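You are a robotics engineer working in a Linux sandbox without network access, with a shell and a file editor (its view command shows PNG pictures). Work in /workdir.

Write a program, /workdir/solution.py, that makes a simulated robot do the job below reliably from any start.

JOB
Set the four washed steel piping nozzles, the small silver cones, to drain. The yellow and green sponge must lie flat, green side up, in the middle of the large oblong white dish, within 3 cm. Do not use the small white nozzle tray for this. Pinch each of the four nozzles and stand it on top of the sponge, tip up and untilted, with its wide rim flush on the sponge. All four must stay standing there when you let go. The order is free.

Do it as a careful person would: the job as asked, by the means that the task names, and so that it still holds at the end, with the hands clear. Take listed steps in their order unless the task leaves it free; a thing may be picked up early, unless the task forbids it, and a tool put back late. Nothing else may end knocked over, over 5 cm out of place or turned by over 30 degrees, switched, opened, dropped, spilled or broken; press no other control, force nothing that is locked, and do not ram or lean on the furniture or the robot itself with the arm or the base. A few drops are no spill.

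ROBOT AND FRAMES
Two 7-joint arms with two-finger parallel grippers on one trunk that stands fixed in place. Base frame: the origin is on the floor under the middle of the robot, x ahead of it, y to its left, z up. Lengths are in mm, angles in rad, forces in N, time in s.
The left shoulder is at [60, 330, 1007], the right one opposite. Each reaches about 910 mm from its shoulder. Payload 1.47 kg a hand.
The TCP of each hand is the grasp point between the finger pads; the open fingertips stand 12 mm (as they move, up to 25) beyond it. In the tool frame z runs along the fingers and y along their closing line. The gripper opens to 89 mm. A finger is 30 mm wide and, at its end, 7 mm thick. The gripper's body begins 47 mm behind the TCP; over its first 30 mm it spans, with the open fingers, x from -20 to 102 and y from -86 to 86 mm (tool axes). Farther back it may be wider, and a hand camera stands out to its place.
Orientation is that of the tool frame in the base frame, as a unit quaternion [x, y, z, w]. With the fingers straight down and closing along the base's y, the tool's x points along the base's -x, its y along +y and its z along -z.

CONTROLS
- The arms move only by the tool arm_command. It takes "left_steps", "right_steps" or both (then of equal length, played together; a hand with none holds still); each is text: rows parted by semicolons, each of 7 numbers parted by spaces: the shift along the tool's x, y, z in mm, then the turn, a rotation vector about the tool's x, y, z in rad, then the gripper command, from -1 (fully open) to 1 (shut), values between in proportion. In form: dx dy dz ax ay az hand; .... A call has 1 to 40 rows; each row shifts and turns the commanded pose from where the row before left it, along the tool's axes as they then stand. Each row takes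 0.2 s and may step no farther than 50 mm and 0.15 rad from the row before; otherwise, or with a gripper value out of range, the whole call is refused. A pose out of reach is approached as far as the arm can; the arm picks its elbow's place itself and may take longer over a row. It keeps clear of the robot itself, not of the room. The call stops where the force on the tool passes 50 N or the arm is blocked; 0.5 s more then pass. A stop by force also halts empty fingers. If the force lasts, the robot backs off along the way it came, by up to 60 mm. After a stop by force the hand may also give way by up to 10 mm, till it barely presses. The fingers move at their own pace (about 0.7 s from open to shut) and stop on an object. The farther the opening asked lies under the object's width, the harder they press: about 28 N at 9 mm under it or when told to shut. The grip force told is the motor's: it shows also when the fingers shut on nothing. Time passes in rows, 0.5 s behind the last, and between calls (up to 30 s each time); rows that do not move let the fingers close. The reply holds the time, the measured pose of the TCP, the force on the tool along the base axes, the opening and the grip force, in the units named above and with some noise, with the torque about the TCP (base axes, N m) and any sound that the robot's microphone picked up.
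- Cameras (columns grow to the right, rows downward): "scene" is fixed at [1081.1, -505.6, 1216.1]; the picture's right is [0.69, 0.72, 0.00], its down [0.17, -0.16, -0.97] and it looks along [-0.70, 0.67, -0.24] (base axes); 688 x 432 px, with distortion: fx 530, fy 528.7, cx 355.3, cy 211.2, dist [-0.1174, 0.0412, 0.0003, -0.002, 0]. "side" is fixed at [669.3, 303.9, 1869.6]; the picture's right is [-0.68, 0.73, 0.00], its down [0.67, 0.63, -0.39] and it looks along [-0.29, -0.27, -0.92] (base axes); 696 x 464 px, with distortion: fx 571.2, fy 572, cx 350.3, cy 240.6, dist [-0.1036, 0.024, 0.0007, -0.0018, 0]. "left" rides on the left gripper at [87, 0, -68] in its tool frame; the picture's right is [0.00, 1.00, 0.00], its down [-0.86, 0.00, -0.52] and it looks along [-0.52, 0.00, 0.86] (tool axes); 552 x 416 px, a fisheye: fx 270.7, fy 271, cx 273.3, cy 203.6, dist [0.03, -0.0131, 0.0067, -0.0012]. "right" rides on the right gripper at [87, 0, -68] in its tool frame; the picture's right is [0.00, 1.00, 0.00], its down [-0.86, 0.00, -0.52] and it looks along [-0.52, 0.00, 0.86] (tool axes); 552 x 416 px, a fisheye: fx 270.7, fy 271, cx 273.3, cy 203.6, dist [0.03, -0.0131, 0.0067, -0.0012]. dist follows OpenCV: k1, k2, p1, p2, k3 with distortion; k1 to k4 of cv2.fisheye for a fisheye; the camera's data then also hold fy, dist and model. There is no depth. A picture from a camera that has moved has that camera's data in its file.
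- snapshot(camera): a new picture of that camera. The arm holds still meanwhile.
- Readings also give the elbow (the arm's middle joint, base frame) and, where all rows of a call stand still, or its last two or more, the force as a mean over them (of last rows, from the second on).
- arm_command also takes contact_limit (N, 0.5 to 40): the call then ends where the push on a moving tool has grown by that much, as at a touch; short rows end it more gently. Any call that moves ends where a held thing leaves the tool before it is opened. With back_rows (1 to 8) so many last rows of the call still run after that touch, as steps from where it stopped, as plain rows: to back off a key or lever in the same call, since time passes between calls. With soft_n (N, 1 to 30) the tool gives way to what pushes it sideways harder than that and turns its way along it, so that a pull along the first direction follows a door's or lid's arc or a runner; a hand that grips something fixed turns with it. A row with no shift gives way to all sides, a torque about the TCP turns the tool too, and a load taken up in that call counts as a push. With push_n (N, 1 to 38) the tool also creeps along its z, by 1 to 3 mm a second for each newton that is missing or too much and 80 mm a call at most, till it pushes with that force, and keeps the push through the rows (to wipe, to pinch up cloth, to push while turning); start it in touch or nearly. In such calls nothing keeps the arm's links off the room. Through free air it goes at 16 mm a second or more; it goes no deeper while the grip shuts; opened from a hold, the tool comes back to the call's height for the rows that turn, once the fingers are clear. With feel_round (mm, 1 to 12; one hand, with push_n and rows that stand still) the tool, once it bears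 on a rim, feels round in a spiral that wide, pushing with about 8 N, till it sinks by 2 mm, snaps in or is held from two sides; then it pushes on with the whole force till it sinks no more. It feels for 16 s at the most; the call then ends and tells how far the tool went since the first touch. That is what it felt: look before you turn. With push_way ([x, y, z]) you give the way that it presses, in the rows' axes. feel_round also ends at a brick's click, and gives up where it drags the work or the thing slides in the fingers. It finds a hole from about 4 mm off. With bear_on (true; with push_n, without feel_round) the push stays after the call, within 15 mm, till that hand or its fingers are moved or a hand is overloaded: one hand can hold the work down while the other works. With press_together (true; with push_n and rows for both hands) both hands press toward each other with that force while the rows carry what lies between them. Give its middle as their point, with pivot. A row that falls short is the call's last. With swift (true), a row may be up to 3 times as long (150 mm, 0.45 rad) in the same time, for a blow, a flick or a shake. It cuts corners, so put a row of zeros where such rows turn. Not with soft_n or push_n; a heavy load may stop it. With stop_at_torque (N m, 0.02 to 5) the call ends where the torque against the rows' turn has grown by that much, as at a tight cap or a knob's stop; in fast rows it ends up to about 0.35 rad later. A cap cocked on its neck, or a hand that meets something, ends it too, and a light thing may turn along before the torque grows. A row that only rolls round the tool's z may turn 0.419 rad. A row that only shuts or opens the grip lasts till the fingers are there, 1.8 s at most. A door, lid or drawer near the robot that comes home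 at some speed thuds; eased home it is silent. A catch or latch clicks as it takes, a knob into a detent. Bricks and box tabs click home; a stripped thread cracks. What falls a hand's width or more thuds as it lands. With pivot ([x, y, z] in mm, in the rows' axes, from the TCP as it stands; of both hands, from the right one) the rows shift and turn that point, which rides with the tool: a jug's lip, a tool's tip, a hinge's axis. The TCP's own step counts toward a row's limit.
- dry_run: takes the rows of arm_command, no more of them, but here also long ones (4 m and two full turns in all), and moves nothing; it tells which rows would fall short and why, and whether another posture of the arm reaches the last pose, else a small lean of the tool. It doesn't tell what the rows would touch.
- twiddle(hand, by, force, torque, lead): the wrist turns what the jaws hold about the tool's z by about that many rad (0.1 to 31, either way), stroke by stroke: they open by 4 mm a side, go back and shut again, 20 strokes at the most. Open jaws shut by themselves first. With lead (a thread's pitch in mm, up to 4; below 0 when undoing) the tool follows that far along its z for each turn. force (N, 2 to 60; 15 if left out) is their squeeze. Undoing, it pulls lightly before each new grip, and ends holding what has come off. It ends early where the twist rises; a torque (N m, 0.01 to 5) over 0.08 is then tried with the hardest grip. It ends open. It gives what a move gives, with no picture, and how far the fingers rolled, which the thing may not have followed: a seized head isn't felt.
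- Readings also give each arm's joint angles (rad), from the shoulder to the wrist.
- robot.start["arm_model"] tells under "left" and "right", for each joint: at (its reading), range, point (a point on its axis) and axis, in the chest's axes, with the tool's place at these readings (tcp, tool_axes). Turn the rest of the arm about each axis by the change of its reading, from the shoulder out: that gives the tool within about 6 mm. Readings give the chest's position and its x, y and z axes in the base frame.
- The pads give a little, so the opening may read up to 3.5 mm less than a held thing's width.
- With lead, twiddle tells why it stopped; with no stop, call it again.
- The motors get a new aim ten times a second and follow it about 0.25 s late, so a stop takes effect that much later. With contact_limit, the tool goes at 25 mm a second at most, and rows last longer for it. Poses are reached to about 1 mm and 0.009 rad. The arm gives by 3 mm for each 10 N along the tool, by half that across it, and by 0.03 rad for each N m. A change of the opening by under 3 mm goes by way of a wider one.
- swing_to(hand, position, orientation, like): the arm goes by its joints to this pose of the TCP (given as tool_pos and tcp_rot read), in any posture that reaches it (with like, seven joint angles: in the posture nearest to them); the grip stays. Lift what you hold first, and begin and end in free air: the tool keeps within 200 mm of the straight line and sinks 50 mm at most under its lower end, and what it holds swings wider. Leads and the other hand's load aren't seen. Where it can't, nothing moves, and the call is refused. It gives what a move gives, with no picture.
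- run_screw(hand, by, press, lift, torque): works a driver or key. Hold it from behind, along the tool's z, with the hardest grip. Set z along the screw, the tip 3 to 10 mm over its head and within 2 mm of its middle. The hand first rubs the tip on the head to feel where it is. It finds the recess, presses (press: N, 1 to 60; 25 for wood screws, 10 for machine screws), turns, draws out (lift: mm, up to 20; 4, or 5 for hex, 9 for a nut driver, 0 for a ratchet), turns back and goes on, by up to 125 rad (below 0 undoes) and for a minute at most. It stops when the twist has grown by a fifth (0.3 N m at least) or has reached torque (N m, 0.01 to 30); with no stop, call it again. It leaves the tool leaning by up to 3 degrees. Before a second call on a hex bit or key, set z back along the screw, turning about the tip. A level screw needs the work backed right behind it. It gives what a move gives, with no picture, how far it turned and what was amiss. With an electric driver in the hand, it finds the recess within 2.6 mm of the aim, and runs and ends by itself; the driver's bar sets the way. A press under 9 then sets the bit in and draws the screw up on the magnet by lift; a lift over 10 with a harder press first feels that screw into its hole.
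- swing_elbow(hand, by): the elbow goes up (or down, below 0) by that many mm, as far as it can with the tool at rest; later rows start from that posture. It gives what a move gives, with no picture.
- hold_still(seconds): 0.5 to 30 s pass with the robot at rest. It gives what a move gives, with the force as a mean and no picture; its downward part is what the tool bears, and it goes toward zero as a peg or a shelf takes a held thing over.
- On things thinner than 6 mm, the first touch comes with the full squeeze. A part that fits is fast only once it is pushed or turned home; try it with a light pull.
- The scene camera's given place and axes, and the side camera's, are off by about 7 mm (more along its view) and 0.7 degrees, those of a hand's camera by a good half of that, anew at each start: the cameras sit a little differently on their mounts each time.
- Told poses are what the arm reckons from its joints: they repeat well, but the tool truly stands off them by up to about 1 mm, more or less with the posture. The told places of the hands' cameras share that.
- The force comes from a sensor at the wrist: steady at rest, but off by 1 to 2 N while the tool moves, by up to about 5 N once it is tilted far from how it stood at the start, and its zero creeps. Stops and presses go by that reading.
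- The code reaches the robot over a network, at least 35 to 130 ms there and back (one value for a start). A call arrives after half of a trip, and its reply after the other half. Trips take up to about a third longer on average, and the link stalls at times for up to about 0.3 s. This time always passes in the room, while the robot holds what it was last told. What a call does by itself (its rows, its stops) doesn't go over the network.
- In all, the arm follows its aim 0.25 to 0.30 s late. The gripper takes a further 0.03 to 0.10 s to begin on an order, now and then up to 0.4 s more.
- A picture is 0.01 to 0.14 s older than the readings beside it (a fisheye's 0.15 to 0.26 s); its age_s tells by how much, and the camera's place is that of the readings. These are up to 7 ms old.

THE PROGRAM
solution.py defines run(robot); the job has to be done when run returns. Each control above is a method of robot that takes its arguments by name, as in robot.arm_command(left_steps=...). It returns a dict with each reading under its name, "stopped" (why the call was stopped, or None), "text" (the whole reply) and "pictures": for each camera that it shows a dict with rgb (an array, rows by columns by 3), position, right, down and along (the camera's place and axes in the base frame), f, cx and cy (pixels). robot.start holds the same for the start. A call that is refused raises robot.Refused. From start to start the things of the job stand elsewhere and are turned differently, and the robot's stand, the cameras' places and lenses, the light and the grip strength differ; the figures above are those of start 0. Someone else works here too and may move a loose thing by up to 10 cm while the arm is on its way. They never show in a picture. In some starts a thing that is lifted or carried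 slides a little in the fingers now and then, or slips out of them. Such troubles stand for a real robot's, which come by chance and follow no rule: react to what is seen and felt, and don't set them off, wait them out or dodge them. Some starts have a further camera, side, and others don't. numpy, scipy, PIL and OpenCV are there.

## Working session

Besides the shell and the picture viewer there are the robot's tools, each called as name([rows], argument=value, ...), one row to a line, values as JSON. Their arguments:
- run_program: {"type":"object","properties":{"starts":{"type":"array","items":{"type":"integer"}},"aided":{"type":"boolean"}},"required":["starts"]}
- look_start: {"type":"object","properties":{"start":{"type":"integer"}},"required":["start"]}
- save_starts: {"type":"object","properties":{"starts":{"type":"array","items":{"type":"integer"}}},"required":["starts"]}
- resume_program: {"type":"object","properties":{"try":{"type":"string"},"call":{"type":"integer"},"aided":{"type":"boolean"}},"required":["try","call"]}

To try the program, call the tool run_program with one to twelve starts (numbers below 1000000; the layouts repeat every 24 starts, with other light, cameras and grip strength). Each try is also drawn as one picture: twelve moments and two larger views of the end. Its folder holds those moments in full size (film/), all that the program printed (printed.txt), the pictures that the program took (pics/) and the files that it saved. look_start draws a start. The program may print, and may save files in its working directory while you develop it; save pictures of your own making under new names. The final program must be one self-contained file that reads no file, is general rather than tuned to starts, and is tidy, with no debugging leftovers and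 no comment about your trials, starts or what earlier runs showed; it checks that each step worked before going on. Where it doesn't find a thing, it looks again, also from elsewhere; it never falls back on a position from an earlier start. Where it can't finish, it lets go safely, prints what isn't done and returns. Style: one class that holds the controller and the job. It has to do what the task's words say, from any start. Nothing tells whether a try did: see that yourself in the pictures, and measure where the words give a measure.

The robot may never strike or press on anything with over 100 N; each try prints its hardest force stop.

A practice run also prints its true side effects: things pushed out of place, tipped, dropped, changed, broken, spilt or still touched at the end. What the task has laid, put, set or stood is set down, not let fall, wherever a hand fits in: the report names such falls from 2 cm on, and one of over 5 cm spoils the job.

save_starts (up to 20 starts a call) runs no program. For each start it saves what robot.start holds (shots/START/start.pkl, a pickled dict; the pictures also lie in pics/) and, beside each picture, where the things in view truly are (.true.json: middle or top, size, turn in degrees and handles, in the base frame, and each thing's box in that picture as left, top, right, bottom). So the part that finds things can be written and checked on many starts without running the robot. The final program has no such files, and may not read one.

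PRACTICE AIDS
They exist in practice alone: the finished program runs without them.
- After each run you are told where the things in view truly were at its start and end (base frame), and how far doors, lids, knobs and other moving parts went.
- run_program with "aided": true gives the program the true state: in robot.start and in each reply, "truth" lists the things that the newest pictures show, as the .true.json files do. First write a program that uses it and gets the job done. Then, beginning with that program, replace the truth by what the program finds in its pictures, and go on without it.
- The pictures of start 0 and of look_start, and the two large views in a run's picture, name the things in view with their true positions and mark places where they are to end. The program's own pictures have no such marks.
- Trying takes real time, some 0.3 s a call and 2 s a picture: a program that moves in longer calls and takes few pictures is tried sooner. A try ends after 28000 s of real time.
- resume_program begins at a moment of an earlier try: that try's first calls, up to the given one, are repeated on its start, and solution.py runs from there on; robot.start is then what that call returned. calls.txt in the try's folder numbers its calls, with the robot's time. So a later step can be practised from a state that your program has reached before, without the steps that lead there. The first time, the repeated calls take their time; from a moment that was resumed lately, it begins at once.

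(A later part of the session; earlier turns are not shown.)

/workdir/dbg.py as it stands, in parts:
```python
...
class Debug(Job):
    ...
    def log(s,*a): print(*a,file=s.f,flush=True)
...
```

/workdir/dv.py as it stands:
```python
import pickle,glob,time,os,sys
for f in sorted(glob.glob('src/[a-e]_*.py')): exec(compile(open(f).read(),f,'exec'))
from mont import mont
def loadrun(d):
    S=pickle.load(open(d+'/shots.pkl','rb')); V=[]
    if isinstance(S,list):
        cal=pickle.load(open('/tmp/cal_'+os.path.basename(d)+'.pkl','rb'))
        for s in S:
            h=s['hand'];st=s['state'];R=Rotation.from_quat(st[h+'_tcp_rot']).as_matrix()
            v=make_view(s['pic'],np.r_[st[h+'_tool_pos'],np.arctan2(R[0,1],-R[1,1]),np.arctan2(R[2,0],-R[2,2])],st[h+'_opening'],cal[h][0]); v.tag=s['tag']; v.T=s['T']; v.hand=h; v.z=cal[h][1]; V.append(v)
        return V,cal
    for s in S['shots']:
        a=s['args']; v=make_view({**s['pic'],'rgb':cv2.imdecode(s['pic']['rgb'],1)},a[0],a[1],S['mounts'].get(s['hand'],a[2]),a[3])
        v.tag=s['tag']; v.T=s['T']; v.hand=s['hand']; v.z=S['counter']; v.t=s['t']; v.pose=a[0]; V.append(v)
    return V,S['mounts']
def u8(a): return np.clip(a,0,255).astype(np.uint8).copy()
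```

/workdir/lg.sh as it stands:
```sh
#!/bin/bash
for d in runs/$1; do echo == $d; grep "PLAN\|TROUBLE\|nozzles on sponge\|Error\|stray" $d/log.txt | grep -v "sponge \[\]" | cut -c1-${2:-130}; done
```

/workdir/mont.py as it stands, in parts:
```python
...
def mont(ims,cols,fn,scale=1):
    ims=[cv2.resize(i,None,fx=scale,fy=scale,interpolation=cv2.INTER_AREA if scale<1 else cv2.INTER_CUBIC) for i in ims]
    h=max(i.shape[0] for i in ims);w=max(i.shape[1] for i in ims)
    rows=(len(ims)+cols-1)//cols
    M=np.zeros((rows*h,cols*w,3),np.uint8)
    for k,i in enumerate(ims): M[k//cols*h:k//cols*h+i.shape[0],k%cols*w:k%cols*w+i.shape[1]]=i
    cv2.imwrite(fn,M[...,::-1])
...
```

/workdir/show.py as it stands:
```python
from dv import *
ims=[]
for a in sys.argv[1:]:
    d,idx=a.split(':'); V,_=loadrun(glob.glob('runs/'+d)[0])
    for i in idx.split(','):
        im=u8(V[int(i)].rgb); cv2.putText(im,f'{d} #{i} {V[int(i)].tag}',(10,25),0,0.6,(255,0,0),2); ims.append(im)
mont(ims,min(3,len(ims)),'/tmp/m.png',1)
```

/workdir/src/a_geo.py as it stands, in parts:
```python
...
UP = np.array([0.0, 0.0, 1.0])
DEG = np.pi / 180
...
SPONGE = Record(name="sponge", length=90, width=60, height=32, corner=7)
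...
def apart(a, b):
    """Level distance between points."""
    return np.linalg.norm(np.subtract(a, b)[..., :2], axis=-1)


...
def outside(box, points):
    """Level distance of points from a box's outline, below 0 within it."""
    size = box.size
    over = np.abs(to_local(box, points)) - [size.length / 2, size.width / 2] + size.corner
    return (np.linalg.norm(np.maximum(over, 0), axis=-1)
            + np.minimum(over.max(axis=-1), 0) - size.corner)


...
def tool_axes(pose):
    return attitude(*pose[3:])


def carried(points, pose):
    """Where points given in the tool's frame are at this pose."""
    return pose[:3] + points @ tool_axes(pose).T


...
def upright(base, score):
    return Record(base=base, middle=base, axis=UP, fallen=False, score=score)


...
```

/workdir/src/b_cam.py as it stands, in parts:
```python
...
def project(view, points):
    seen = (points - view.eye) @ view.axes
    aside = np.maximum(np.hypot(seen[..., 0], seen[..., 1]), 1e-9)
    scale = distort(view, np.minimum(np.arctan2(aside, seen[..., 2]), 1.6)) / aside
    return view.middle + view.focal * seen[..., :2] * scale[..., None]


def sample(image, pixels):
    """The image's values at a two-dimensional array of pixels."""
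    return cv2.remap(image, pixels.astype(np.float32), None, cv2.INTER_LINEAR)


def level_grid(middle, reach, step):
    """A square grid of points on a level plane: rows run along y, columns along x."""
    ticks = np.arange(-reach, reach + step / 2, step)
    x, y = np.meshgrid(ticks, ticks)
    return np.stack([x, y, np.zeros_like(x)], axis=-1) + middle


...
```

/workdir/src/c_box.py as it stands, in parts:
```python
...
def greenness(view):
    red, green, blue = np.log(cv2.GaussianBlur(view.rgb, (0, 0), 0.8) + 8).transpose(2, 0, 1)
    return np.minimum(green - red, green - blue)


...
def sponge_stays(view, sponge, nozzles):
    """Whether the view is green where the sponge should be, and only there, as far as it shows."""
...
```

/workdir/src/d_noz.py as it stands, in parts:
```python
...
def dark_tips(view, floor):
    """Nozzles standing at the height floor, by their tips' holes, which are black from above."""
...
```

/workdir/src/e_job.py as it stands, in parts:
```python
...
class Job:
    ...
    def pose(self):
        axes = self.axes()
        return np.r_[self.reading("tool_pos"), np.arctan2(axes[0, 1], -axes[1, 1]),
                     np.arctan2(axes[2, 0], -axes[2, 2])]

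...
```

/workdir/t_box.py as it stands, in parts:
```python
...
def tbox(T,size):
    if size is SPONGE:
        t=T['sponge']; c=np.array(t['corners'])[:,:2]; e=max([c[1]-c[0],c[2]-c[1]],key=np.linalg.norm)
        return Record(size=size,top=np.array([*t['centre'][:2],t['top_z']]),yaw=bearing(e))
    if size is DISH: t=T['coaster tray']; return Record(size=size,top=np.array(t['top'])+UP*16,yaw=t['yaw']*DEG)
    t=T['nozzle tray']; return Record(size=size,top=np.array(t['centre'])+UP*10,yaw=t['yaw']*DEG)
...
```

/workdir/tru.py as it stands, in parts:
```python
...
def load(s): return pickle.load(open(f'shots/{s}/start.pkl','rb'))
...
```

run_program(starts=[0,1,4,8], aided=true)

```text
start 0: the program ran to its end; ended at 228 s after 136 calls; force stops 0; side effects: none; picture: runs/018_start0/film.png
truly, at the start (base frame, mm): sponge middle [447.0, 255.0, 926.0]; coaster tray top [702.0, 11.0, 914.0], turned 131.0 degrees; star nozzle middle [556.0, -116.0, 931.0], turned 135.0 degrees; round nozzle middle [535.0, -95.0, 931.0], turned 135.0 degrees; leaf nozzle middle [513.0, -74.0, 931.0], turned 135.0 degrees; fluted nozzle middle [492.0, -52.0, 931.0], turned 135.0 degrees; nozzle tray middle [524.0, -84.0, 920.0], turned 135.0 degrees
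truly, at the end (base frame, mm): sponge middle [697.0, 11.0, 930.0]; coaster tray top [702.0, 11.0, 914.0], turned 131.0 degrees; star nozzle middle [666.0, 13.0, 963.0], turned 176.0 degrees; round nozzle middle [696.0, -5.0, 963.0], turned 117.0 degrees; leaf nozzle middle [697.0, 26.0, 963.0], turned 139.0 degrees; fluted nozzle middle [728.0, 4.0, 963.0], turned 162.0 degrees
truly, parts that move: top kitchen unit drawer slides from 0 (shut) to 475 (open) mm: 0 at the start, 0 to 0 on the way, 0 at the end; second kitchen unit drawer slides from 0 (shut) to 475 (open) mm: 0 at the start, 0 to 0 on the way, 0 at the end; tap spout turns from 0 (shut) to 60 (open) degrees: 0 at the start, 0 to 0 on the way, 0 at the end
Looking again, as nothing is between the fingers.
The four nozzles drain on the sponge.

start 1: the program ran to its end; ended at 243 s after 129 calls; force stops 0; side effects: none; picture: runs/018_start1/film.png
truly, at the start (base frame, mm): sponge middle [511.0, -23.0, 926.0]; coaster tray top [701.0, 98.0, 914.0], turned 94.0 degrees; star nozzle middle [735.0, -226.0, 931.0], turned 135.0 degrees; round nozzle middle [714.0, -205.0, 931.0], turned 135.0 degrees; leaf nozzle middle [693.0, -184.0, 931.0], turned 135.0 degrees; fluted nozzle middle [672.0, -163.0, 931.0], turned 135.0 degrees; white dish middle [701.0, 98.0, 920.0], turned 94.0 degrees; nozzle tray middle [704.0, -194.0, 920.0], turned 135.0 degrees
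truly, at the end (base frame, mm): sponge middle [694.0, 89.0, 930.0]; coaster tray top [701.0, 98.0, 914.0], turned 94.0 degrees; star nozzle middle [669.0, 74.0, 963.0], turned -132.0 degrees; round nozzle middle [705.0, 77.0, 963.0], turned -160.0 degrees; leaf nozzle middle [685.0, 103.0, 963.0], turned -161.0 degrees; fluted nozzle middle [722.0, 105.0, 963.0], turned 33.0 degrees
truly, parts that move: top kitchen unit drawer slides from 0 (shut) to 475 (open) mm: 0 at the start, 0 to 0 on the way, 0 at the end; second kitchen unit drawer slides from 0 (shut) to 475 (open) mm: 0 at the start, 0 to 0 on the way, 0 at the end
The four nozzles drain on the sponge.

start 4: the program ran to its end; ended at 343 s after 207 calls; force stops 0; side effects: none; picture: runs/018_start4/film.png
truly, at the start (base frame, mm): sponge middle [373.0, -2.0, 926.0]; coaster tray top [598.0, 134.0, 914.0], turned 131.0 degrees; star nozzle middle [559.0, -50.0, 931.0], turned 135.0 degrees; round nozzle middle [538.0, -29.0, 931.0], turned 135.0 degrees; leaf nozzle middle [517.0, -8.0, 931.0], turned 135.0 degrees; fluted nozzle middle [496.0, 13.0, 931.0], turned 135.0 degrees; nozzle tray middle [528.0, -18.0, 920.0], turned 135.0 degrees; white dish middle [598.0, 134.0, 920.0], turned 131.0 degrees
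truly, at the end (base frame, mm): sponge middle [599.0, 132.0, 930.0]; coaster tray top [598.0, 134.0, 914.0], turned 131.0 degrees; star nozzle middle [628.0, 136.0, 963.0], turned 164.0 degrees; round nozzle middle [571.0, 124.0, 963.0], turned -178.0 degrees; leaf nozzle middle [606.0, 113.0, 963.0], turned -120.0 degrees; fluted nozzle middle [594.0, 145.0, 963.0], turned 131.0 degrees
truly, parts that move: top kitchen unit drawer slides from 0 (shut) to 475 (open) mm: 0 at the start, 0 to 0 on the way, 0 at the end; second kitchen unit drawer slides from 0 (shut) to 475 (open) mm: 0 at the start, 0 to 0 on the way, 0 at the end
Looking again, as the sponge is no longer where it was.
Looking again, as the left hand did not arrive: stopped in row 18 (left hand): the held thing left the tool; the commanded pose is now the measured one.
Looking again, as the sponge is no longer where it was.
Looking again, as nothing is between the fingers.
The four nozzles drain on the sponge.

start 8: the program ran to its end; ended at 202 s after 118 calls; force stops 0; side effects: none; picture: runs/018_start8/film.png
truly, at the start (base frame, mm): sponge middle [421.0, 218.0, 926.0]; coaster tray top [660.0, 118.0, 914.0], turned -55.0 degrees; star nozzle middle [626.0, -45.0, 931.0], turned 135.0 degrees; round nozzle middle [605.0, -24.0, 931.0], turned 135.0 degrees; leaf nozzle middle [584.0, -3.0, 931.0], turned 135.0 degrees; fluted nozzle middle [563.0, 18.0, 931.0], turned 135.0 degrees; nozzle tray middle [595.0, -13.0, 920.0], turned 135.0 degrees; white dish middle [660.0, 118.0, 920.0], turned -55.0 degrees
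truly, at the end (base frame, mm): sponge middle [660.0, 117.0, 930.0]; coaster tray top [660.0, 118.0, 914.0], turned -55.0 degrees; star nozzle middle [630.0, 116.0, 963.0], turned -174.0 degrees; round nozzle middle [661.0, 100.0, 963.0], turned -127.0 degrees; leaf nozzle middle [657.0, 132.0, 963.0], turned 141.0 degrees; fluted nozzle middle [689.0, 118.0, 963.0], turned 155.0 degrees
truly, parts that move: top kitchen unit drawer slides from 0 (shut) to 475 (open) mm: 0 at the start, 0 to 0 on the way, 0 at the end; second kitchen unit drawer slides from 0 (shut) to 475 (open) mm: 0 at the start, 0 to 0 on the way, 0 at the end
The four nozzles drain on the sponge.
```

```bash
cd /workdir; ./lg.sh '018_start[04]' 200; grep -B6 -A3 TROUBLE runs/018_start4/log.txt | cut -c1-200
```

```text
== runs/018_start0
PLAN lean 15 off [-5.8  0.  29.5] pick cost 2.3 tw 65 place cost 0.3 tw -7 lean 15  0.0s
PLAN lean 6 off [-5.1  0.  35.1] pick cost 3.4 tw -3 place cost 7.5 tw 7 lean 18  0.3s
   nozzles on sponge [[28.7, 11.8]]
PLAN lean 6 off [-0.7  0.  31.5] pick cost 0.1 tw -3 place cost 3.0 tw 7 lean 10  0.1s
TROUBLE nothing is between the fingers
   nozzles on sponge [[28.4, 11.6]]
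PLAN lean 6 off [ 1.8  0.  45.8] pick cost 0.9 tw 11 place cost 2.6 tw 7 lean 10  0.2s
   nozzles on sponge [[29.1, 11.7], [-8.4, 11.9]]
PLAN lean 6 off [-6.1  0.  45. ] pick cost 0.1 tw -3 place cost 6.2 tw -36 lean 14  0.6s
   nozzles on sponge [[-8.3, 12.2], [28.9, 11.7], [7.2, -14.1]]
PLAN lean 6 off [ 3.3  0.  31.9] pick cost 2.4 tw -3 place cost 0.8 tw 24 lean 6  0.1s
   nozzles on sponge [[-26.9, -14.9], [29.0, 11.7], [-8.8, 11.9], [7.3, -14.2]]
== runs/018_start4
PLAN lean 15 off [-5.8  0.  29.5] pick cost 0.8 tw 23 place cost 0.1 tw 2 lean 15  0.0s
PLAN lean 6 off [-4.6  0.  31.1] pick cost 6.4 tw -9 place cost 0.0 tw 1 lean 6  0.1s
TROUBLE the sponge is no longer where it was
PLAN lean 6 off [-0.7  0.  31.5] pick cost 0.3 tw -8 place cost 0.0 tw 1 lean 6  0.1s
TROUBLE the left hand did not arrive: stopped in row 18 (left hand): the held thing left the tool; the commanded pose is now the measured one
PLAN lean 6 off [-0.7  0.  31.5] pick cost 0.3 tw -8 place cost 0.1 tw 4 lean 6  0.1s
TROUBLE the sponge is no longer where it was
PLAN lean 6 off [ 3.3  0.  31.9] pick cost 2.4 tw -8 place cost 0.1 tw 4 lean 6  0.1s
   nozzles on sponge [[26.1, 11.5]]
PLAN lean 6 off [-4.6  0.  31.1] pick cost 0.9 tw -9 place cost 0.1 tw 4 lean 6  0.1s
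TROUBLE nothing is between the fingers
   nozzles on sponge [[26.5, 11.6]]
PLAN lean 6 off [-2.1  0.  45.4] pick cost 4.2 tw 7 place cost 0.1 tw 4 lean 6  0.3s
   nozzles on sponge [[26.2, 11.6], [-9.6, 11.6]]
PLAN lean 6 off [ 3.3  0.  31.9] pick cost 0.3 tw -5 place cost 4.0 tw 97 lean 6  0.3s
   nozzles on sponge [[26.2, 11.4], [-9.4, 11.4], [10.8, -17.0]]
PLAN lean 6 off [ 3.3  0.  31.9] pick cost 0.5 tw -4 place cost 1.3 tw 37 lean 6  0.1s
   nozzles on sponge [[26.4, 11.5], [-9.2, 11.1], [-26.3, -15.6], [10.9, -16.5]]
    76.8 look l 464 35 985.7 h-36 l30 e0.7 F -0.2 op 88.8 0.1 J1.3,-0.3,-0.6 
PLAN lean 6 off [-4.6  0.  31.1] pick cost 6.4 tw -9 place cost 0.0 tw 1 lean 6  0.1s
    78.7 take l 498 11 984.7 h-45 l6 e0.4 F -0.2 op 27.5 0.0 J1.3,0.2,-0.8 
    80.9 take l 498 11 946.0 h-44 l6 e1.2 F 0.0 op 27.5 0.1 J1.3,0.2,-0.7 
    82.1 take l 498 11 946.1 h-44 l6  F 0.2 op 18.5 16.9 J1.3,0.2,-0.7 
    86.5 carry l 622 130 987.8 h-32 l6 e1.7 F 0.0 op 18.5 16.6 J1.0,0.5,-0.8  ('fluted n', [619, 130, 973], 0)
TROUBLE the sponge is no longer where it was
    90.1 recover l 499 10 1021.3 h-44 l6 e2.0 F -0.3 op 18.5 16.5 J1.3,0.2,-0.7  ('fluted n', [495, 11, 1007], 0)
    97.7 recover l 500 9 945.9 h-45 l6 e9.0 F 0.0 op 18.5 16.4 J1.3,0.3,-0.7 stopped in row 35 (left hand): the force ('fluted n', [497, 11, 931], 0)
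    98.9 recover l 500 9 945.9 h-45 l6  F -0.1 op 27.5 0.1 J1.3,0.3,-0.7 
--
   116.2 look l 485 15 985.3 h-37 l30 e0.7 F -0.1 op 88.4 0.0 J1.4,-0.1,-0.7 
PLAN lean 6 off [-0.7  0.  31.5] pick cost 0.3 tw -8 place cost 0.0 tw 1 lean 6  0.1s
   118.0 take l 517 -9 985.4 h-45 l6 e1.3 F -0.4 op 27.3 0.0 J1.3,0.3,-0.8 
   120.4 take l 517 -7 943.8 h-45 l6 e1.4 F 0.0 op 27.3 0.0 J1.3,0.4,-0.8 
   122.1 take l 517 -7 943.8 h-45 l6  F 0.0 op 18.5 16.4 J1.3,0.4,-0.8 
   126.4 carry l 628 122 989.0 h-30 l6 e13.8 F -0.6 op 13.2 3.4 J1.0,0.5,-0.8 stopped in row 18 (left hand): the held  ('leaf noz', [630, 120, 963], 1)
TROUBLE the left hand did not arrive: stopped in row 18 (left hand): the held thing left the tool; the commanded pose is now the measured one
   129.6 recover l 518 -6 1019.3 h-45 l6 e1.6 F 0.4 op 13.2 3.4 J1.3,0.3,-0.8  ('leaf noz', [518, -9, 993], 1)
   136.1 recover l 518 -8 956.4 h-45 l6 e19.5 F -0.1 op 13.2 3.5 J1.3,0.3,-0.7 stopped in row 30 (left hand): the force ('leaf noz', [519, -11, 931], 0)
   137.3 recover l 519 -8 956.4 h-45 l6  F -0.1 op 27.9 0.1 J1.3,0.3,-0.7 
--
   154.1 look l 507 -7 985.6 h-37 l30 e0.3 F 0.2 op 88.8 0.1 J1.4,-0.0,-0.8 
PLAN lean 6 off [-0.7  0.  31.5] pick cost 0.3 tw -8 place cost 0.1 tw 4 lean 6  0.1s
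   155.9 take l 539 -28 984.5 h-44 l6 e0.7 F -0.1 op 27.5 0.0 J1.2,0.4,-0.7 
   158.1 take l 539 -29 945.4 h-45 l6 e0.6 F -0.1 op 27.5 0.0 J1.2,0.5,-0.7 
   159.3 take l 539 -29 945.3 h-45 l6  F 0.0 op 17.2 16.3 J1.2,0.5,-0.7 
   164.7 carry l 628 138 989.0 h-15 l6 e0.8 F -0.5 op 16.8 14.7 J1.0,0.5,-0.9  ('round no', [628, 136, 974], 0)
TROUBLE the sponge is no longer where it was
   168.2 recover l 540 -29 1019.5 h-44 l6 e1.0 F -0.2 op 16.8 15.1 J1.2,0.4,-0.7  ('round no', [539, -30, 1004], 0)
   175.5 recover l 540 -30 946.4 h-44 l6 e9.5 F 0.4 op 16.8 14.7 J1.2,0.5,-0.7 stopped in row 34 (left hand): the force ('round no', [540, -31, 931], 0)
   176.7 recover l 540 -30 946.4 h-44 l6  F -0.2 op 27.9 0.1 J1.2,0.5,-0.7 
--
   222.8 look l 466 33 985.4 h-36 l30 e0.8 F 0.0 op 88.4 0.0 J1.4,-0.3,-0.8 
PLAN lean 6 off [-4.6  0.  31.1] pick cost 0.9 tw -9 place cost 0.1 tw 4 lean 6  0.1s
   224.6 take l 500 8 984.7 h-45 l6 e0.6 F 0.2 op 28.3 0.0 J1.5,0.3,-1.0 
   226.8 take l 500 8 945.6 h-45 l6 e0.7 F -0.3 op 28.3 0.2 J1.5,0.3,-0.9 
   228.0 take l 499 8 946.0 h-45 l6  F -0.3 op 18.5 16.7 J1.5,0.3,-0.9  ('fluted n', [496, 9, 931], 1)
   230.3 carry l 518 61 972.7 h-39 l6 e116.7 F -0.3 op 12.0 0.4 J1.5,0.2,-1.0 stopped in row 8 (left hand): the held t ('round no', [542, -9, 931], 0) ('leaf noz', [525, 14, 931], 0) ('fluted n', [519
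TROUBLE nothing is between the fingers
   231.5 recover l 518 59 973.2 h-40 l6  F -0.3 op 27.5 0.1 J1.5,0.2,-1.0 
   233.1 recover l 518 60 1024.7 h-40 l6 e0.6 F 0.4 op 27.5 0.0 J1.5,0.2,-1.0 
   235.3 look l 560 144 1037.2 h-20 l30 e1.0 F 0.1 op 88.4 0.1 J1.4,-0.3,-0.9 
```

```bash
cd /workdir; grep -A40 "228.0 take" runs/018_start4/log.txt | cut -c1-330; cat > t_stay.py <<'E'
from t_box import *
ims=[]
for d in sorted(sum([glob.glob('runs/'+a) for a in sys.argv[1:]],[])):
    V,_=loadrun(d); out=[]
    for i,v in enumerate(V):
        if v.tag=='stand_nozzle' and V[i-1].tag=='stand_nozzle':
            sp=tbox(v.T,SPONGE); N=[upright(np.array(t['centre'])-UP*17,0) for n,t in v.T.items() if n.endswith('nozzle') and abs(t['centre'][2]-964)<2.5]
            ok=sponge_stays(v,sp,N)
            grid=level_grid(sp.top,75,2); px=project(v,grid); green,gap=sample(greenness(v),px)>0.15,outside(sp,grid)
            wrong=np.where(green,gap>10,gap<-4)&(sample(v.free,px)>0.99); out.append(int(wrong.sum()))
            if wrong.sum()>10:
                im=u8(v.rgb*(0.6+0.4*v.free[...,None]))
                for p in px[wrong]: cv2.circle(im,tuple(p.astype(int)),1,(255,0,0),-1)
                ims.append(im)
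    print(d,out)
if ims: mont(ims[:6],min(3,len(ims)),'/tmp/m.png',1)
E
python3 t_stay.py '018*'
```

```text
   228.0 take l 499 8 946.0 h-45 l6  F -0.3 op 18.5 16.7 J1.5,0.3,-0.9  ('fluted n', [496, 9, 931], 1)
   230.3 carry l 518 61 972.7 h-39 l6 e116.7 F -0.3 op 12.0 0.4 J1.5,0.2,-1.0 stopped in row 8 (left hand): the held t ('round no', [542, -9, 931], 0) ('leaf noz', [525, 14, 931], 0) ('fluted n', [519, 57, 931], 0) ('nozzle t', [532, 4, 920], 0)
TROUBLE nothing is between the fingers
   231.5 recover l 518 59 973.2 h-40 l6  F -0.3 op 27.5 0.1 J1.5,0.2,-1.0 
   233.1 recover l 518 60 1024.7 h-40 l6 e0.6 F 0.4 op 27.5 0.0 J1.5,0.2,-1.0 
   235.3 look l 560 144 1037.2 h-20 l30 e1.0 F 0.1 op 88.4 0.1 J1.4,-0.3,-0.9 
   notice #45 dish (array([599.3, 132.4, 929.6]), np.float64(-48.4)) 0.0s
   236.8 look l 582 139 1018.2 h-20 l30 e1.1 F 0.3 op 88.4 0.0 J1.4,-0.1,-1.1 
   238.0 look l 544 149 1017.1 h-20 l30 e0.3 F -0.3 op 88.4 0.1 J1.3,-0.3,-0.9 
   notice #47 sponge (array([601.4, 130.9, 945.6]), np.float64(-15.3)) 0.0s
   nozzles on sponge [[26.5, 11.6]]
   242.5 look l 518 -18 984.7 h-37 l30 e1.0 F -0.3 op 88.4 0.0 J1.5,0.1,-0.9 
   244.0 look l 477 23 985.4 h-36 l30 e0.7 F 0.1 op 88.4 0.1 J1.5,-0.2,-0.9 
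   notice #49 nozzle tray (array([534.2,   3.1, 929.6]), np.float64(-53.9)) 0.2s
   245.7 look l 517 2 986.3 h-36 l30 e1.0 F -0.2 op 88.4 0.0 J1.7,-0.0,-1.0 
   247.1 look l 483 48 985.7 h-33 l30 e0.4 F -0.2 op 88.4 0.0 J1.5,-0.3,-0.9 
   notice #51 nozzle tray (array([534.2,   3.1, 929.6]), np.float64(-53.9)) 0.0s
   nozzles on nozzle tray [[-12.6, 0.1], [16.0, -0.1], [-51.3, 21.2]]
   250.3 look l 485 77 984.3 h-30 l30 e1.2 F -0.3 op 88.4 0.1 J1.4,-0.3,-0.9 
PLAN lean 6 off [-2.1  0.  45.4] pick cost 4.2 tw 7 place cost 0.1 tw 4 lean 6  0.3s
   252.7 take l 518 57 998.9 h-24 l6 e0.1 F 0.0 op 22.1 0.0 J1.6,0.2,-1.1 
   254.9 take l 518 57 958.9 h-24 l6 e0.4 F 0.0 op 22.1 0.1 J1.5,0.3,-1.1 
   256.1 take l 518 57 959.0 h-24 l6  F 0.0 op 14.1 24.3 J1.5,0.3,-1.1 
   259.7 carry l 594 147 1002.3 h-15 l6 e0.7 F 0.0 op 14.1 23.9 J1.2,0.4,-1.1  ('fluted n', [594, 145, 975], 0)
   262.0 set_down l 594 146 994.1 h-15 l6 e2.2 F -0.4 op 14.1 23.8 J1.2,0.4,-1.1 stopped in row 8 (left hand): the force  ('fluted n', [594, 145, 966], 0)
   263.2 set_down l 594 146 994.1 h-15 l6  F -0.1 op 22.1 0.0 J1.2,0.4,-1.1  ('fluted n', [594, 145, 963], 0)
   264.6 set_down l 591 148 1038.4 h-15 l6 e0.7 F -0.2 op 22.1 0.0 J1.2,0.4,-1.1 
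   266.4 look l 561 144 1037.7 h-20 l30 e0.8 F -0.1 op 88.8 0.0 J1.5,-0.3,-1.0 
   notice #54 dish (array([599.3, 132.2, 929.6]), np.float64(-48.5)) 0.0s
   267.9 look l 582 139 1017.3 h-20 l30 e0.6 F 0.0 op 88.8 0.1 J1.6,-0.2,-1.2 
   271.0 untwist l 481 99 1199.3 h-29 l17 e1.3 F -0.2 op 88.8 0.1 J1.6,-0.3,-0.9 
   276.4 look l 544 149 1017.6 h-21 l30 e0.5 F -0.4 op 88.8 0.0 J0.4,-0.2,-0.1 
   notice #56 sponge (array([601.5, 130.7, 945.6]), np.float64(-15.4)) 0.0s
   nozzles on sponge [[26.2, 11.6], [-9.6, 11.6]]
   280.8 look l 518 3 986.0 h-35 l30 e1.3 F -0.3 op 88.8 0.0 J0.5,-0.0,0.1 
   282.3 look l 483 48 985.4 h-34 l30 e0.3 F -0.2 op 88.8 0.0 J0.5,-0.2,0.1 
   notice #58 nozzle tray (array([534.1,   3. , 929.6]), np.float64(-53.8)) 0.0s
   nozzles on nozzle tray [[-12.7, -0.1], [16.1, -0.1]]
   285.4 look l 493 35 985.4 h-34 l30 e0.6 F 0.1 op 88.8 0.1 J0.5,-0.1,0.1 
PLAN lean 6 off [ 3.3  0.  31.9] pick cost 0.3 tw -5 place cost 4.0 tw 97 lean 6  0.3s
   287.4 take l 522 17 984.7 h-39 l6 e0.4 F 0.1 op 27.5 0.0 J0.5,0.2,0.1 
runs/018_start0 [17, 3, 13, 0]
runs/018_start1 [1, 1, 0, 0]
runs/018_start4 [31, 35, 20, 6, 0, 0]
runs/018_start8 [0, 1, 0, 0]
```

View /tmp/m.png

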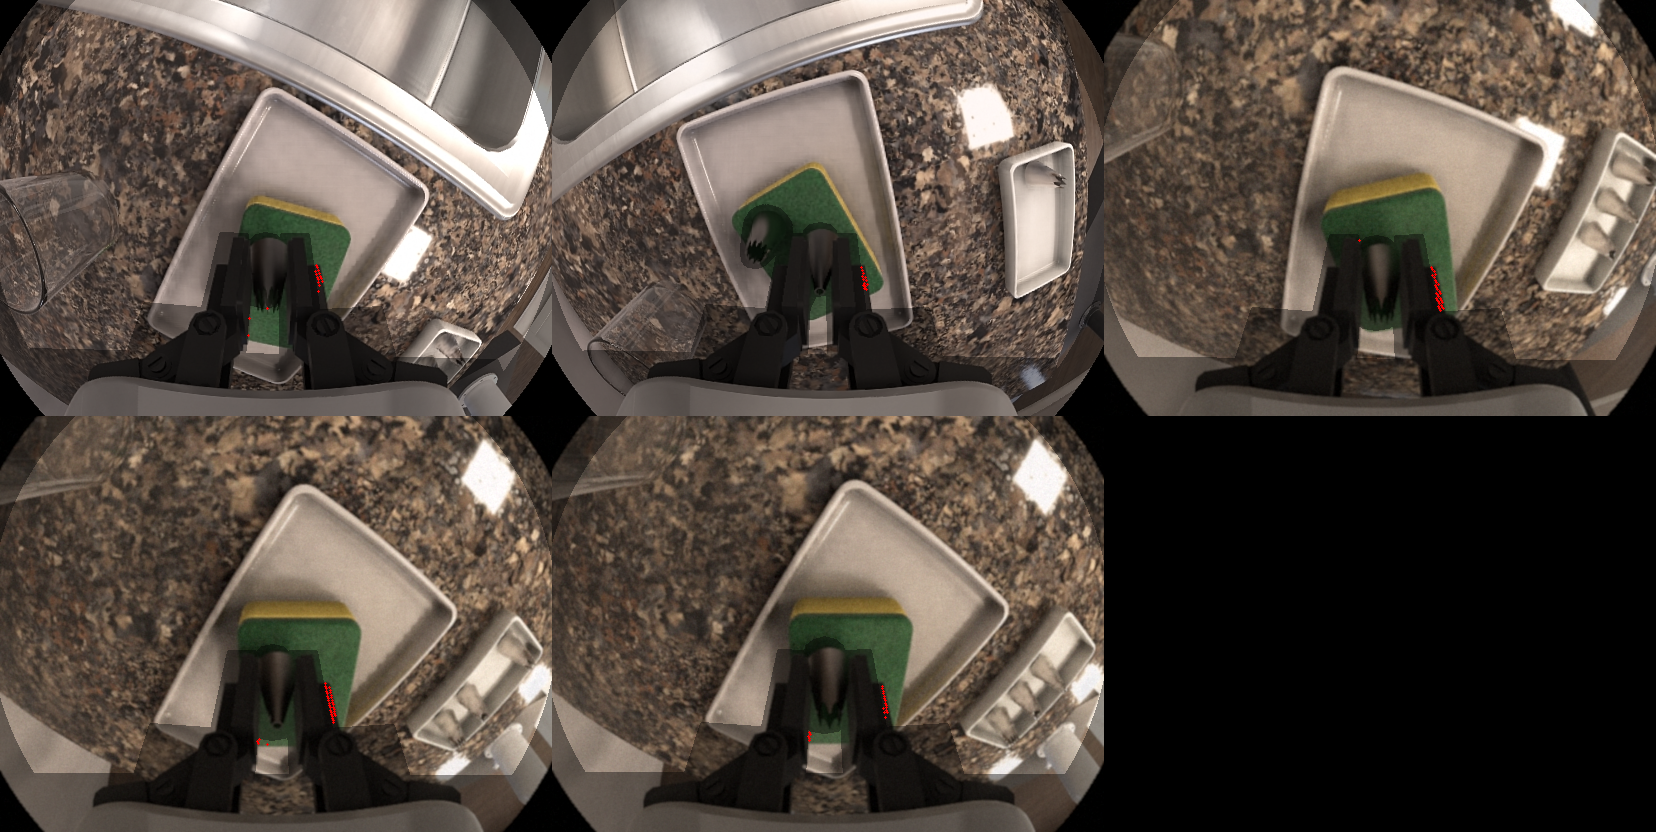

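```bash
cd /workdir && cat > t_lat.py <<'E'
from t_box import *
for d in sorted(sum([glob.glob('runs/'+a) for a in sys.argv[1:]],[])):
    try: V,M=loadrun(d)
    except Exception as e: continue
    for hand in M:
        held=[];seen=[];fing=[]
        for i,v in enumerate(V):
            if v.hand!=hand or not hasattr(v,'pose'): continue
            N=[np.array(t['centre']) for n,t in v.T.items() if n.endswith('nozzle')]
            if v.tag=='stand_nozzle' and V[i-1].tag=='stand_nozzle':
                n=min(N,key=lambda n:apart(n,v.pose[:3])); held.append(((n-v.pose[:3])@tool_axes(v.pose))[1])
            if v.tag=='nozzles_on':
                for t in dark_tips(v,v.z+4):
                    n=min(N,key=lambda n:apart(n,t.base))
                    if apart(n,t.base)<5 and t.score>-25 and abs(n[2]-931)<2: seen.append((t.base-n)@tool_axes(v.pose)[:,1])
                # finger inner edges
                e=[]
                for sgn in (1,-1):
                    ys=np.arange(-6,6.01,0.1)
                    P=np.array([[(15,sgn*44.3+y,z) for y in ys] for z in (9,6,3)]) if 0 else np.array([[(15,sgn*(44.3+7)+y,z) for y in ys] for z in (9,7,5,3)])
                    pr=sample(np.log(v.grey+10),project(v,carried(P,v.pose))).mean(0); g=sgn*(pr[6:]-pr[:-6]); e.append(ys[3:-3][g.argmax()])
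                fing.append(e)
        if fing: print(d[5:],hand,'mount',np.round(M[hand][:3],1),np.round(M[hand][3:]/DEG,2),'held y %.1f'%np.mean(held or [np.nan]),'seen-true y %.1f'%np.mean(seen or [np.nan]),'finger edges',np.round(np.median(fing,0),1),'mid %.1f'%np.median(fing,0).mean())
E
python3 t_lat.py '01[0-8]*' '00[6-9]*' 2>/dev/null
```

```text
010_start12 left mount [ 2.4 -0.1 -3.8] [ 0.27 -0.14 -0.14] held y nan seen-true y -1.1 finger edges [-1.7 -1.8] mid -1.7
011_start12 left mount [ 2.7  0.2 -3.6] [ 0.25 -0.17 -0.17] held y nan seen-true y -0.6 finger edges [ 0.3 -1. ] mid -0.4
011_start20 left mount [-1.5 -1.1 -0.4] [-0.27  0.32 -0.4 ] held y nan seen-true y -0.5 finger edges [ 0.7 -1.3] mid -0.3
013_start12 left mount [ 2.4 -0.1 -3.8] [ 0.27 -0.14 -0.13] held y -0.1 seen-true y -0.9 finger edges [-2.  -1.6] mid -1.8
013_start20 left mount [-1.6 -0.7 -0.7] [-0.28  0.34 -0.37] held y -0.1 seen-true y -0.5 finger edges [ 0.4 -1.2] mid -0.4
014_start12 left mount [ 2.6  0.  -4. ] [ 0.26 -0.17 -0.19] held y nan seen-true y -1.0 finger edges [-4.4 -1.5] mid -2.9
014_start5 left mount [ 0.3 -0.9 -1.5] [-0.48  0.21 -0.04] held y nan seen-true y 1.7 finger edges [1.7 0.8] mid 1.2
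014_start7 left mount [  1.4  -1.  -11.5] [-0.34 -0.2   0.15] held y nan seen-true y 1.1 finger edges [ 0.2 -0.5] mid -0.1
014_start8 left mount [-1.3  2.   3.9] [-0.3  -0.09  0.15] held y nan seen-true y 0.4 finger edges [ 0.4 -0.6] mid -0.1
016_start5 left mount [ 0.3 -0.6 -1.3] [-0.46  0.2  -0.  ] held y nan seen-true y 1.8 finger edges [1.2 1. ] mid 1.1
017_start0 left mount [ 3.7 -1.1 -2.8] [-0.16 -0.22 -0.24] held y nan seen-true y nan finger edges [4.3 0.7] mid 2.5
017_start1 right mount [ 0.8  4.1 -3. ] [-0.01  0.46 -0.01] held y nan seen-true y nan finger edges [1.1 0.2] mid 0.7
017_start4 left mount [-0.9 -1.   0.4] [ 0.01 -0.2   0.07] held y nan seen-true y nan finger edges [-0.3 -3. ] mid -1.6
017_start8 left mount [-1.1  1.5  3.9] [-0.33 -0.09  0.16] held y nan seen-true y nan finger edges [-1.8  5.1] mid 1.6
018_start0 left mount [ 3.6 -1.  -2.7] [-0.15 -0.21 -0.22] held y -0.1 seen-true y 1.3 finger edges [2.6 0.1] mid 1.3
018_start1 right mount [ 1.   4.1 -2.6] [-0.01  0.39 -0.05] held y -0.3 seen-true y 1.0 finger edges [1.  0.4] mid 0.7
018_start4 left mount [-0.2 -1.3  0.3] [-0.   -0.26 -0.01] held y 0.8 seen-true y -0.1 finger edges [2.9 0.1] mid 1.5
018_start8 left mount [-1.1  1.5  4. ] [-0.32 -0.11  0.15] held y 0.1 seen-true y 0.5 finger edges [0.6 0.4] mid 0.5
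```

```bash
cd /workdir && python3 - <<'E'
import pickle,glob,numpy as np
for d in sorted(glob.glob('runs/0*/shots.pkl')):
    S=pickle.load(open(d,'rb'))
    if isinstance(S,dict): print(d[5:-10],round(S['counter'] or 0,1),{h:np.round(m[:3],1).tolist() for h,m in S['mounts'].items()},end=' | ')
E
grep -m12 "survey\|look" runs/014_start7/log.txt | cut -c1-150; python3 show.py 014_start7:0,1,2,3,4
```

```text
010_start12 909.7 {'left': [2.4, -0.1, -3.8]} | 011_start12 910.2 {'left': [2.7, 0.2, -3.6]} | 011_start20 909.2 {'left': [-1.5, -1.1, -0.4]} | 012_start20 910 {} | 013_start12 909.8 {'left': [2.4, -0.1, -3.8]} | 013_start20 910.3 {'left': [-1.6, -0.7, -0.7]} | 014_start12 910.4 {'left': [2.6, 0.0, -4.0]} | 014_start5 910.7 {'left': [0.3, -0.9, -1.5]} | 014_start7 909.6 {'left': [1.4, -1.0, -11.5]} | 014_start8 910.2 {'left': [-1.3, 2.0, 3.9]} | 015_start12 910 {} | 016_start5 910.7 {'left': [0.3, -0.6, -1.3]} | 017_start0 909.5 {'left': [3.7, -1.1, -2.8]} | 017_start1 911.2 {'left': [0.9, 1.3, -9.9], 'right': [0.8, 4.1, -3.0]} | 017_start4 909.5 {'left': [-0.9, -1.0, 0.4]} | 017_start8 909.7 {'left': [-1.1, 1.5, 3.9]} | 018_start0 909.5 {'left': [3.6, -1.0, -2.7]} | 018_start1 910.6 {'left': [1.1, 1.5, -9.5], 'right': [1.0, 4.1, -2.6]} | 018_start4 909.6 {'left': [-0.2, -1.3, 0.3]} | 018_start8 910.0 {'left': [-1.1, 1.5, 4.0]} |      6.5 survey l 451 121 1243.6 h-110 l15 e0.7 F -0.2 op 88.7 0.1 
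     9.8 survey l 528 1 1277.8 h-35 l31 e0.6 F 0.0 op 88.7 0.1 
    13.1 survey l 560 129 1207.1 h45 l20 e0.5 F 0.0 op 88.7 0.1 
    16.7 survey l 477 41 1091.3 h-40 l50 e0.6 F -0.1 op 88.7 0.0 
    19.8 survey l 410 24 1100.7 h10 l-5 e0.9 F 0.0 op 88.7 0.2 
    28.9 look l 606 207 1038.0 h-13 l30 e0.8 F -0.1 op 88.7 0.1 
    31.2 look l 442 134 1014.9 h-27 l30 e0.8 F 0.0 op 88.7 0.1 
    32.5 look l 413 159 1014.7 h-26 l30 e0.3 F -0.2 op 88.7 0.1 
    36.0 look l 567 -100 987.6 h-40 l30 e1.4 F 0.0 op 88.7 0.1 
    37.5 look l 525 -59 986.0 h-40 l30 e0.7 F -0.3 op 88.7 0.2 
    40.8 look l 427 146 980.6 h-26 l30 e1.3 F -0.1 op 88.7 0.2 
    59.8 look l 605 206 1054.5 h-13 l30 e0.4 F 0.2 op 88.7 0.0 
```

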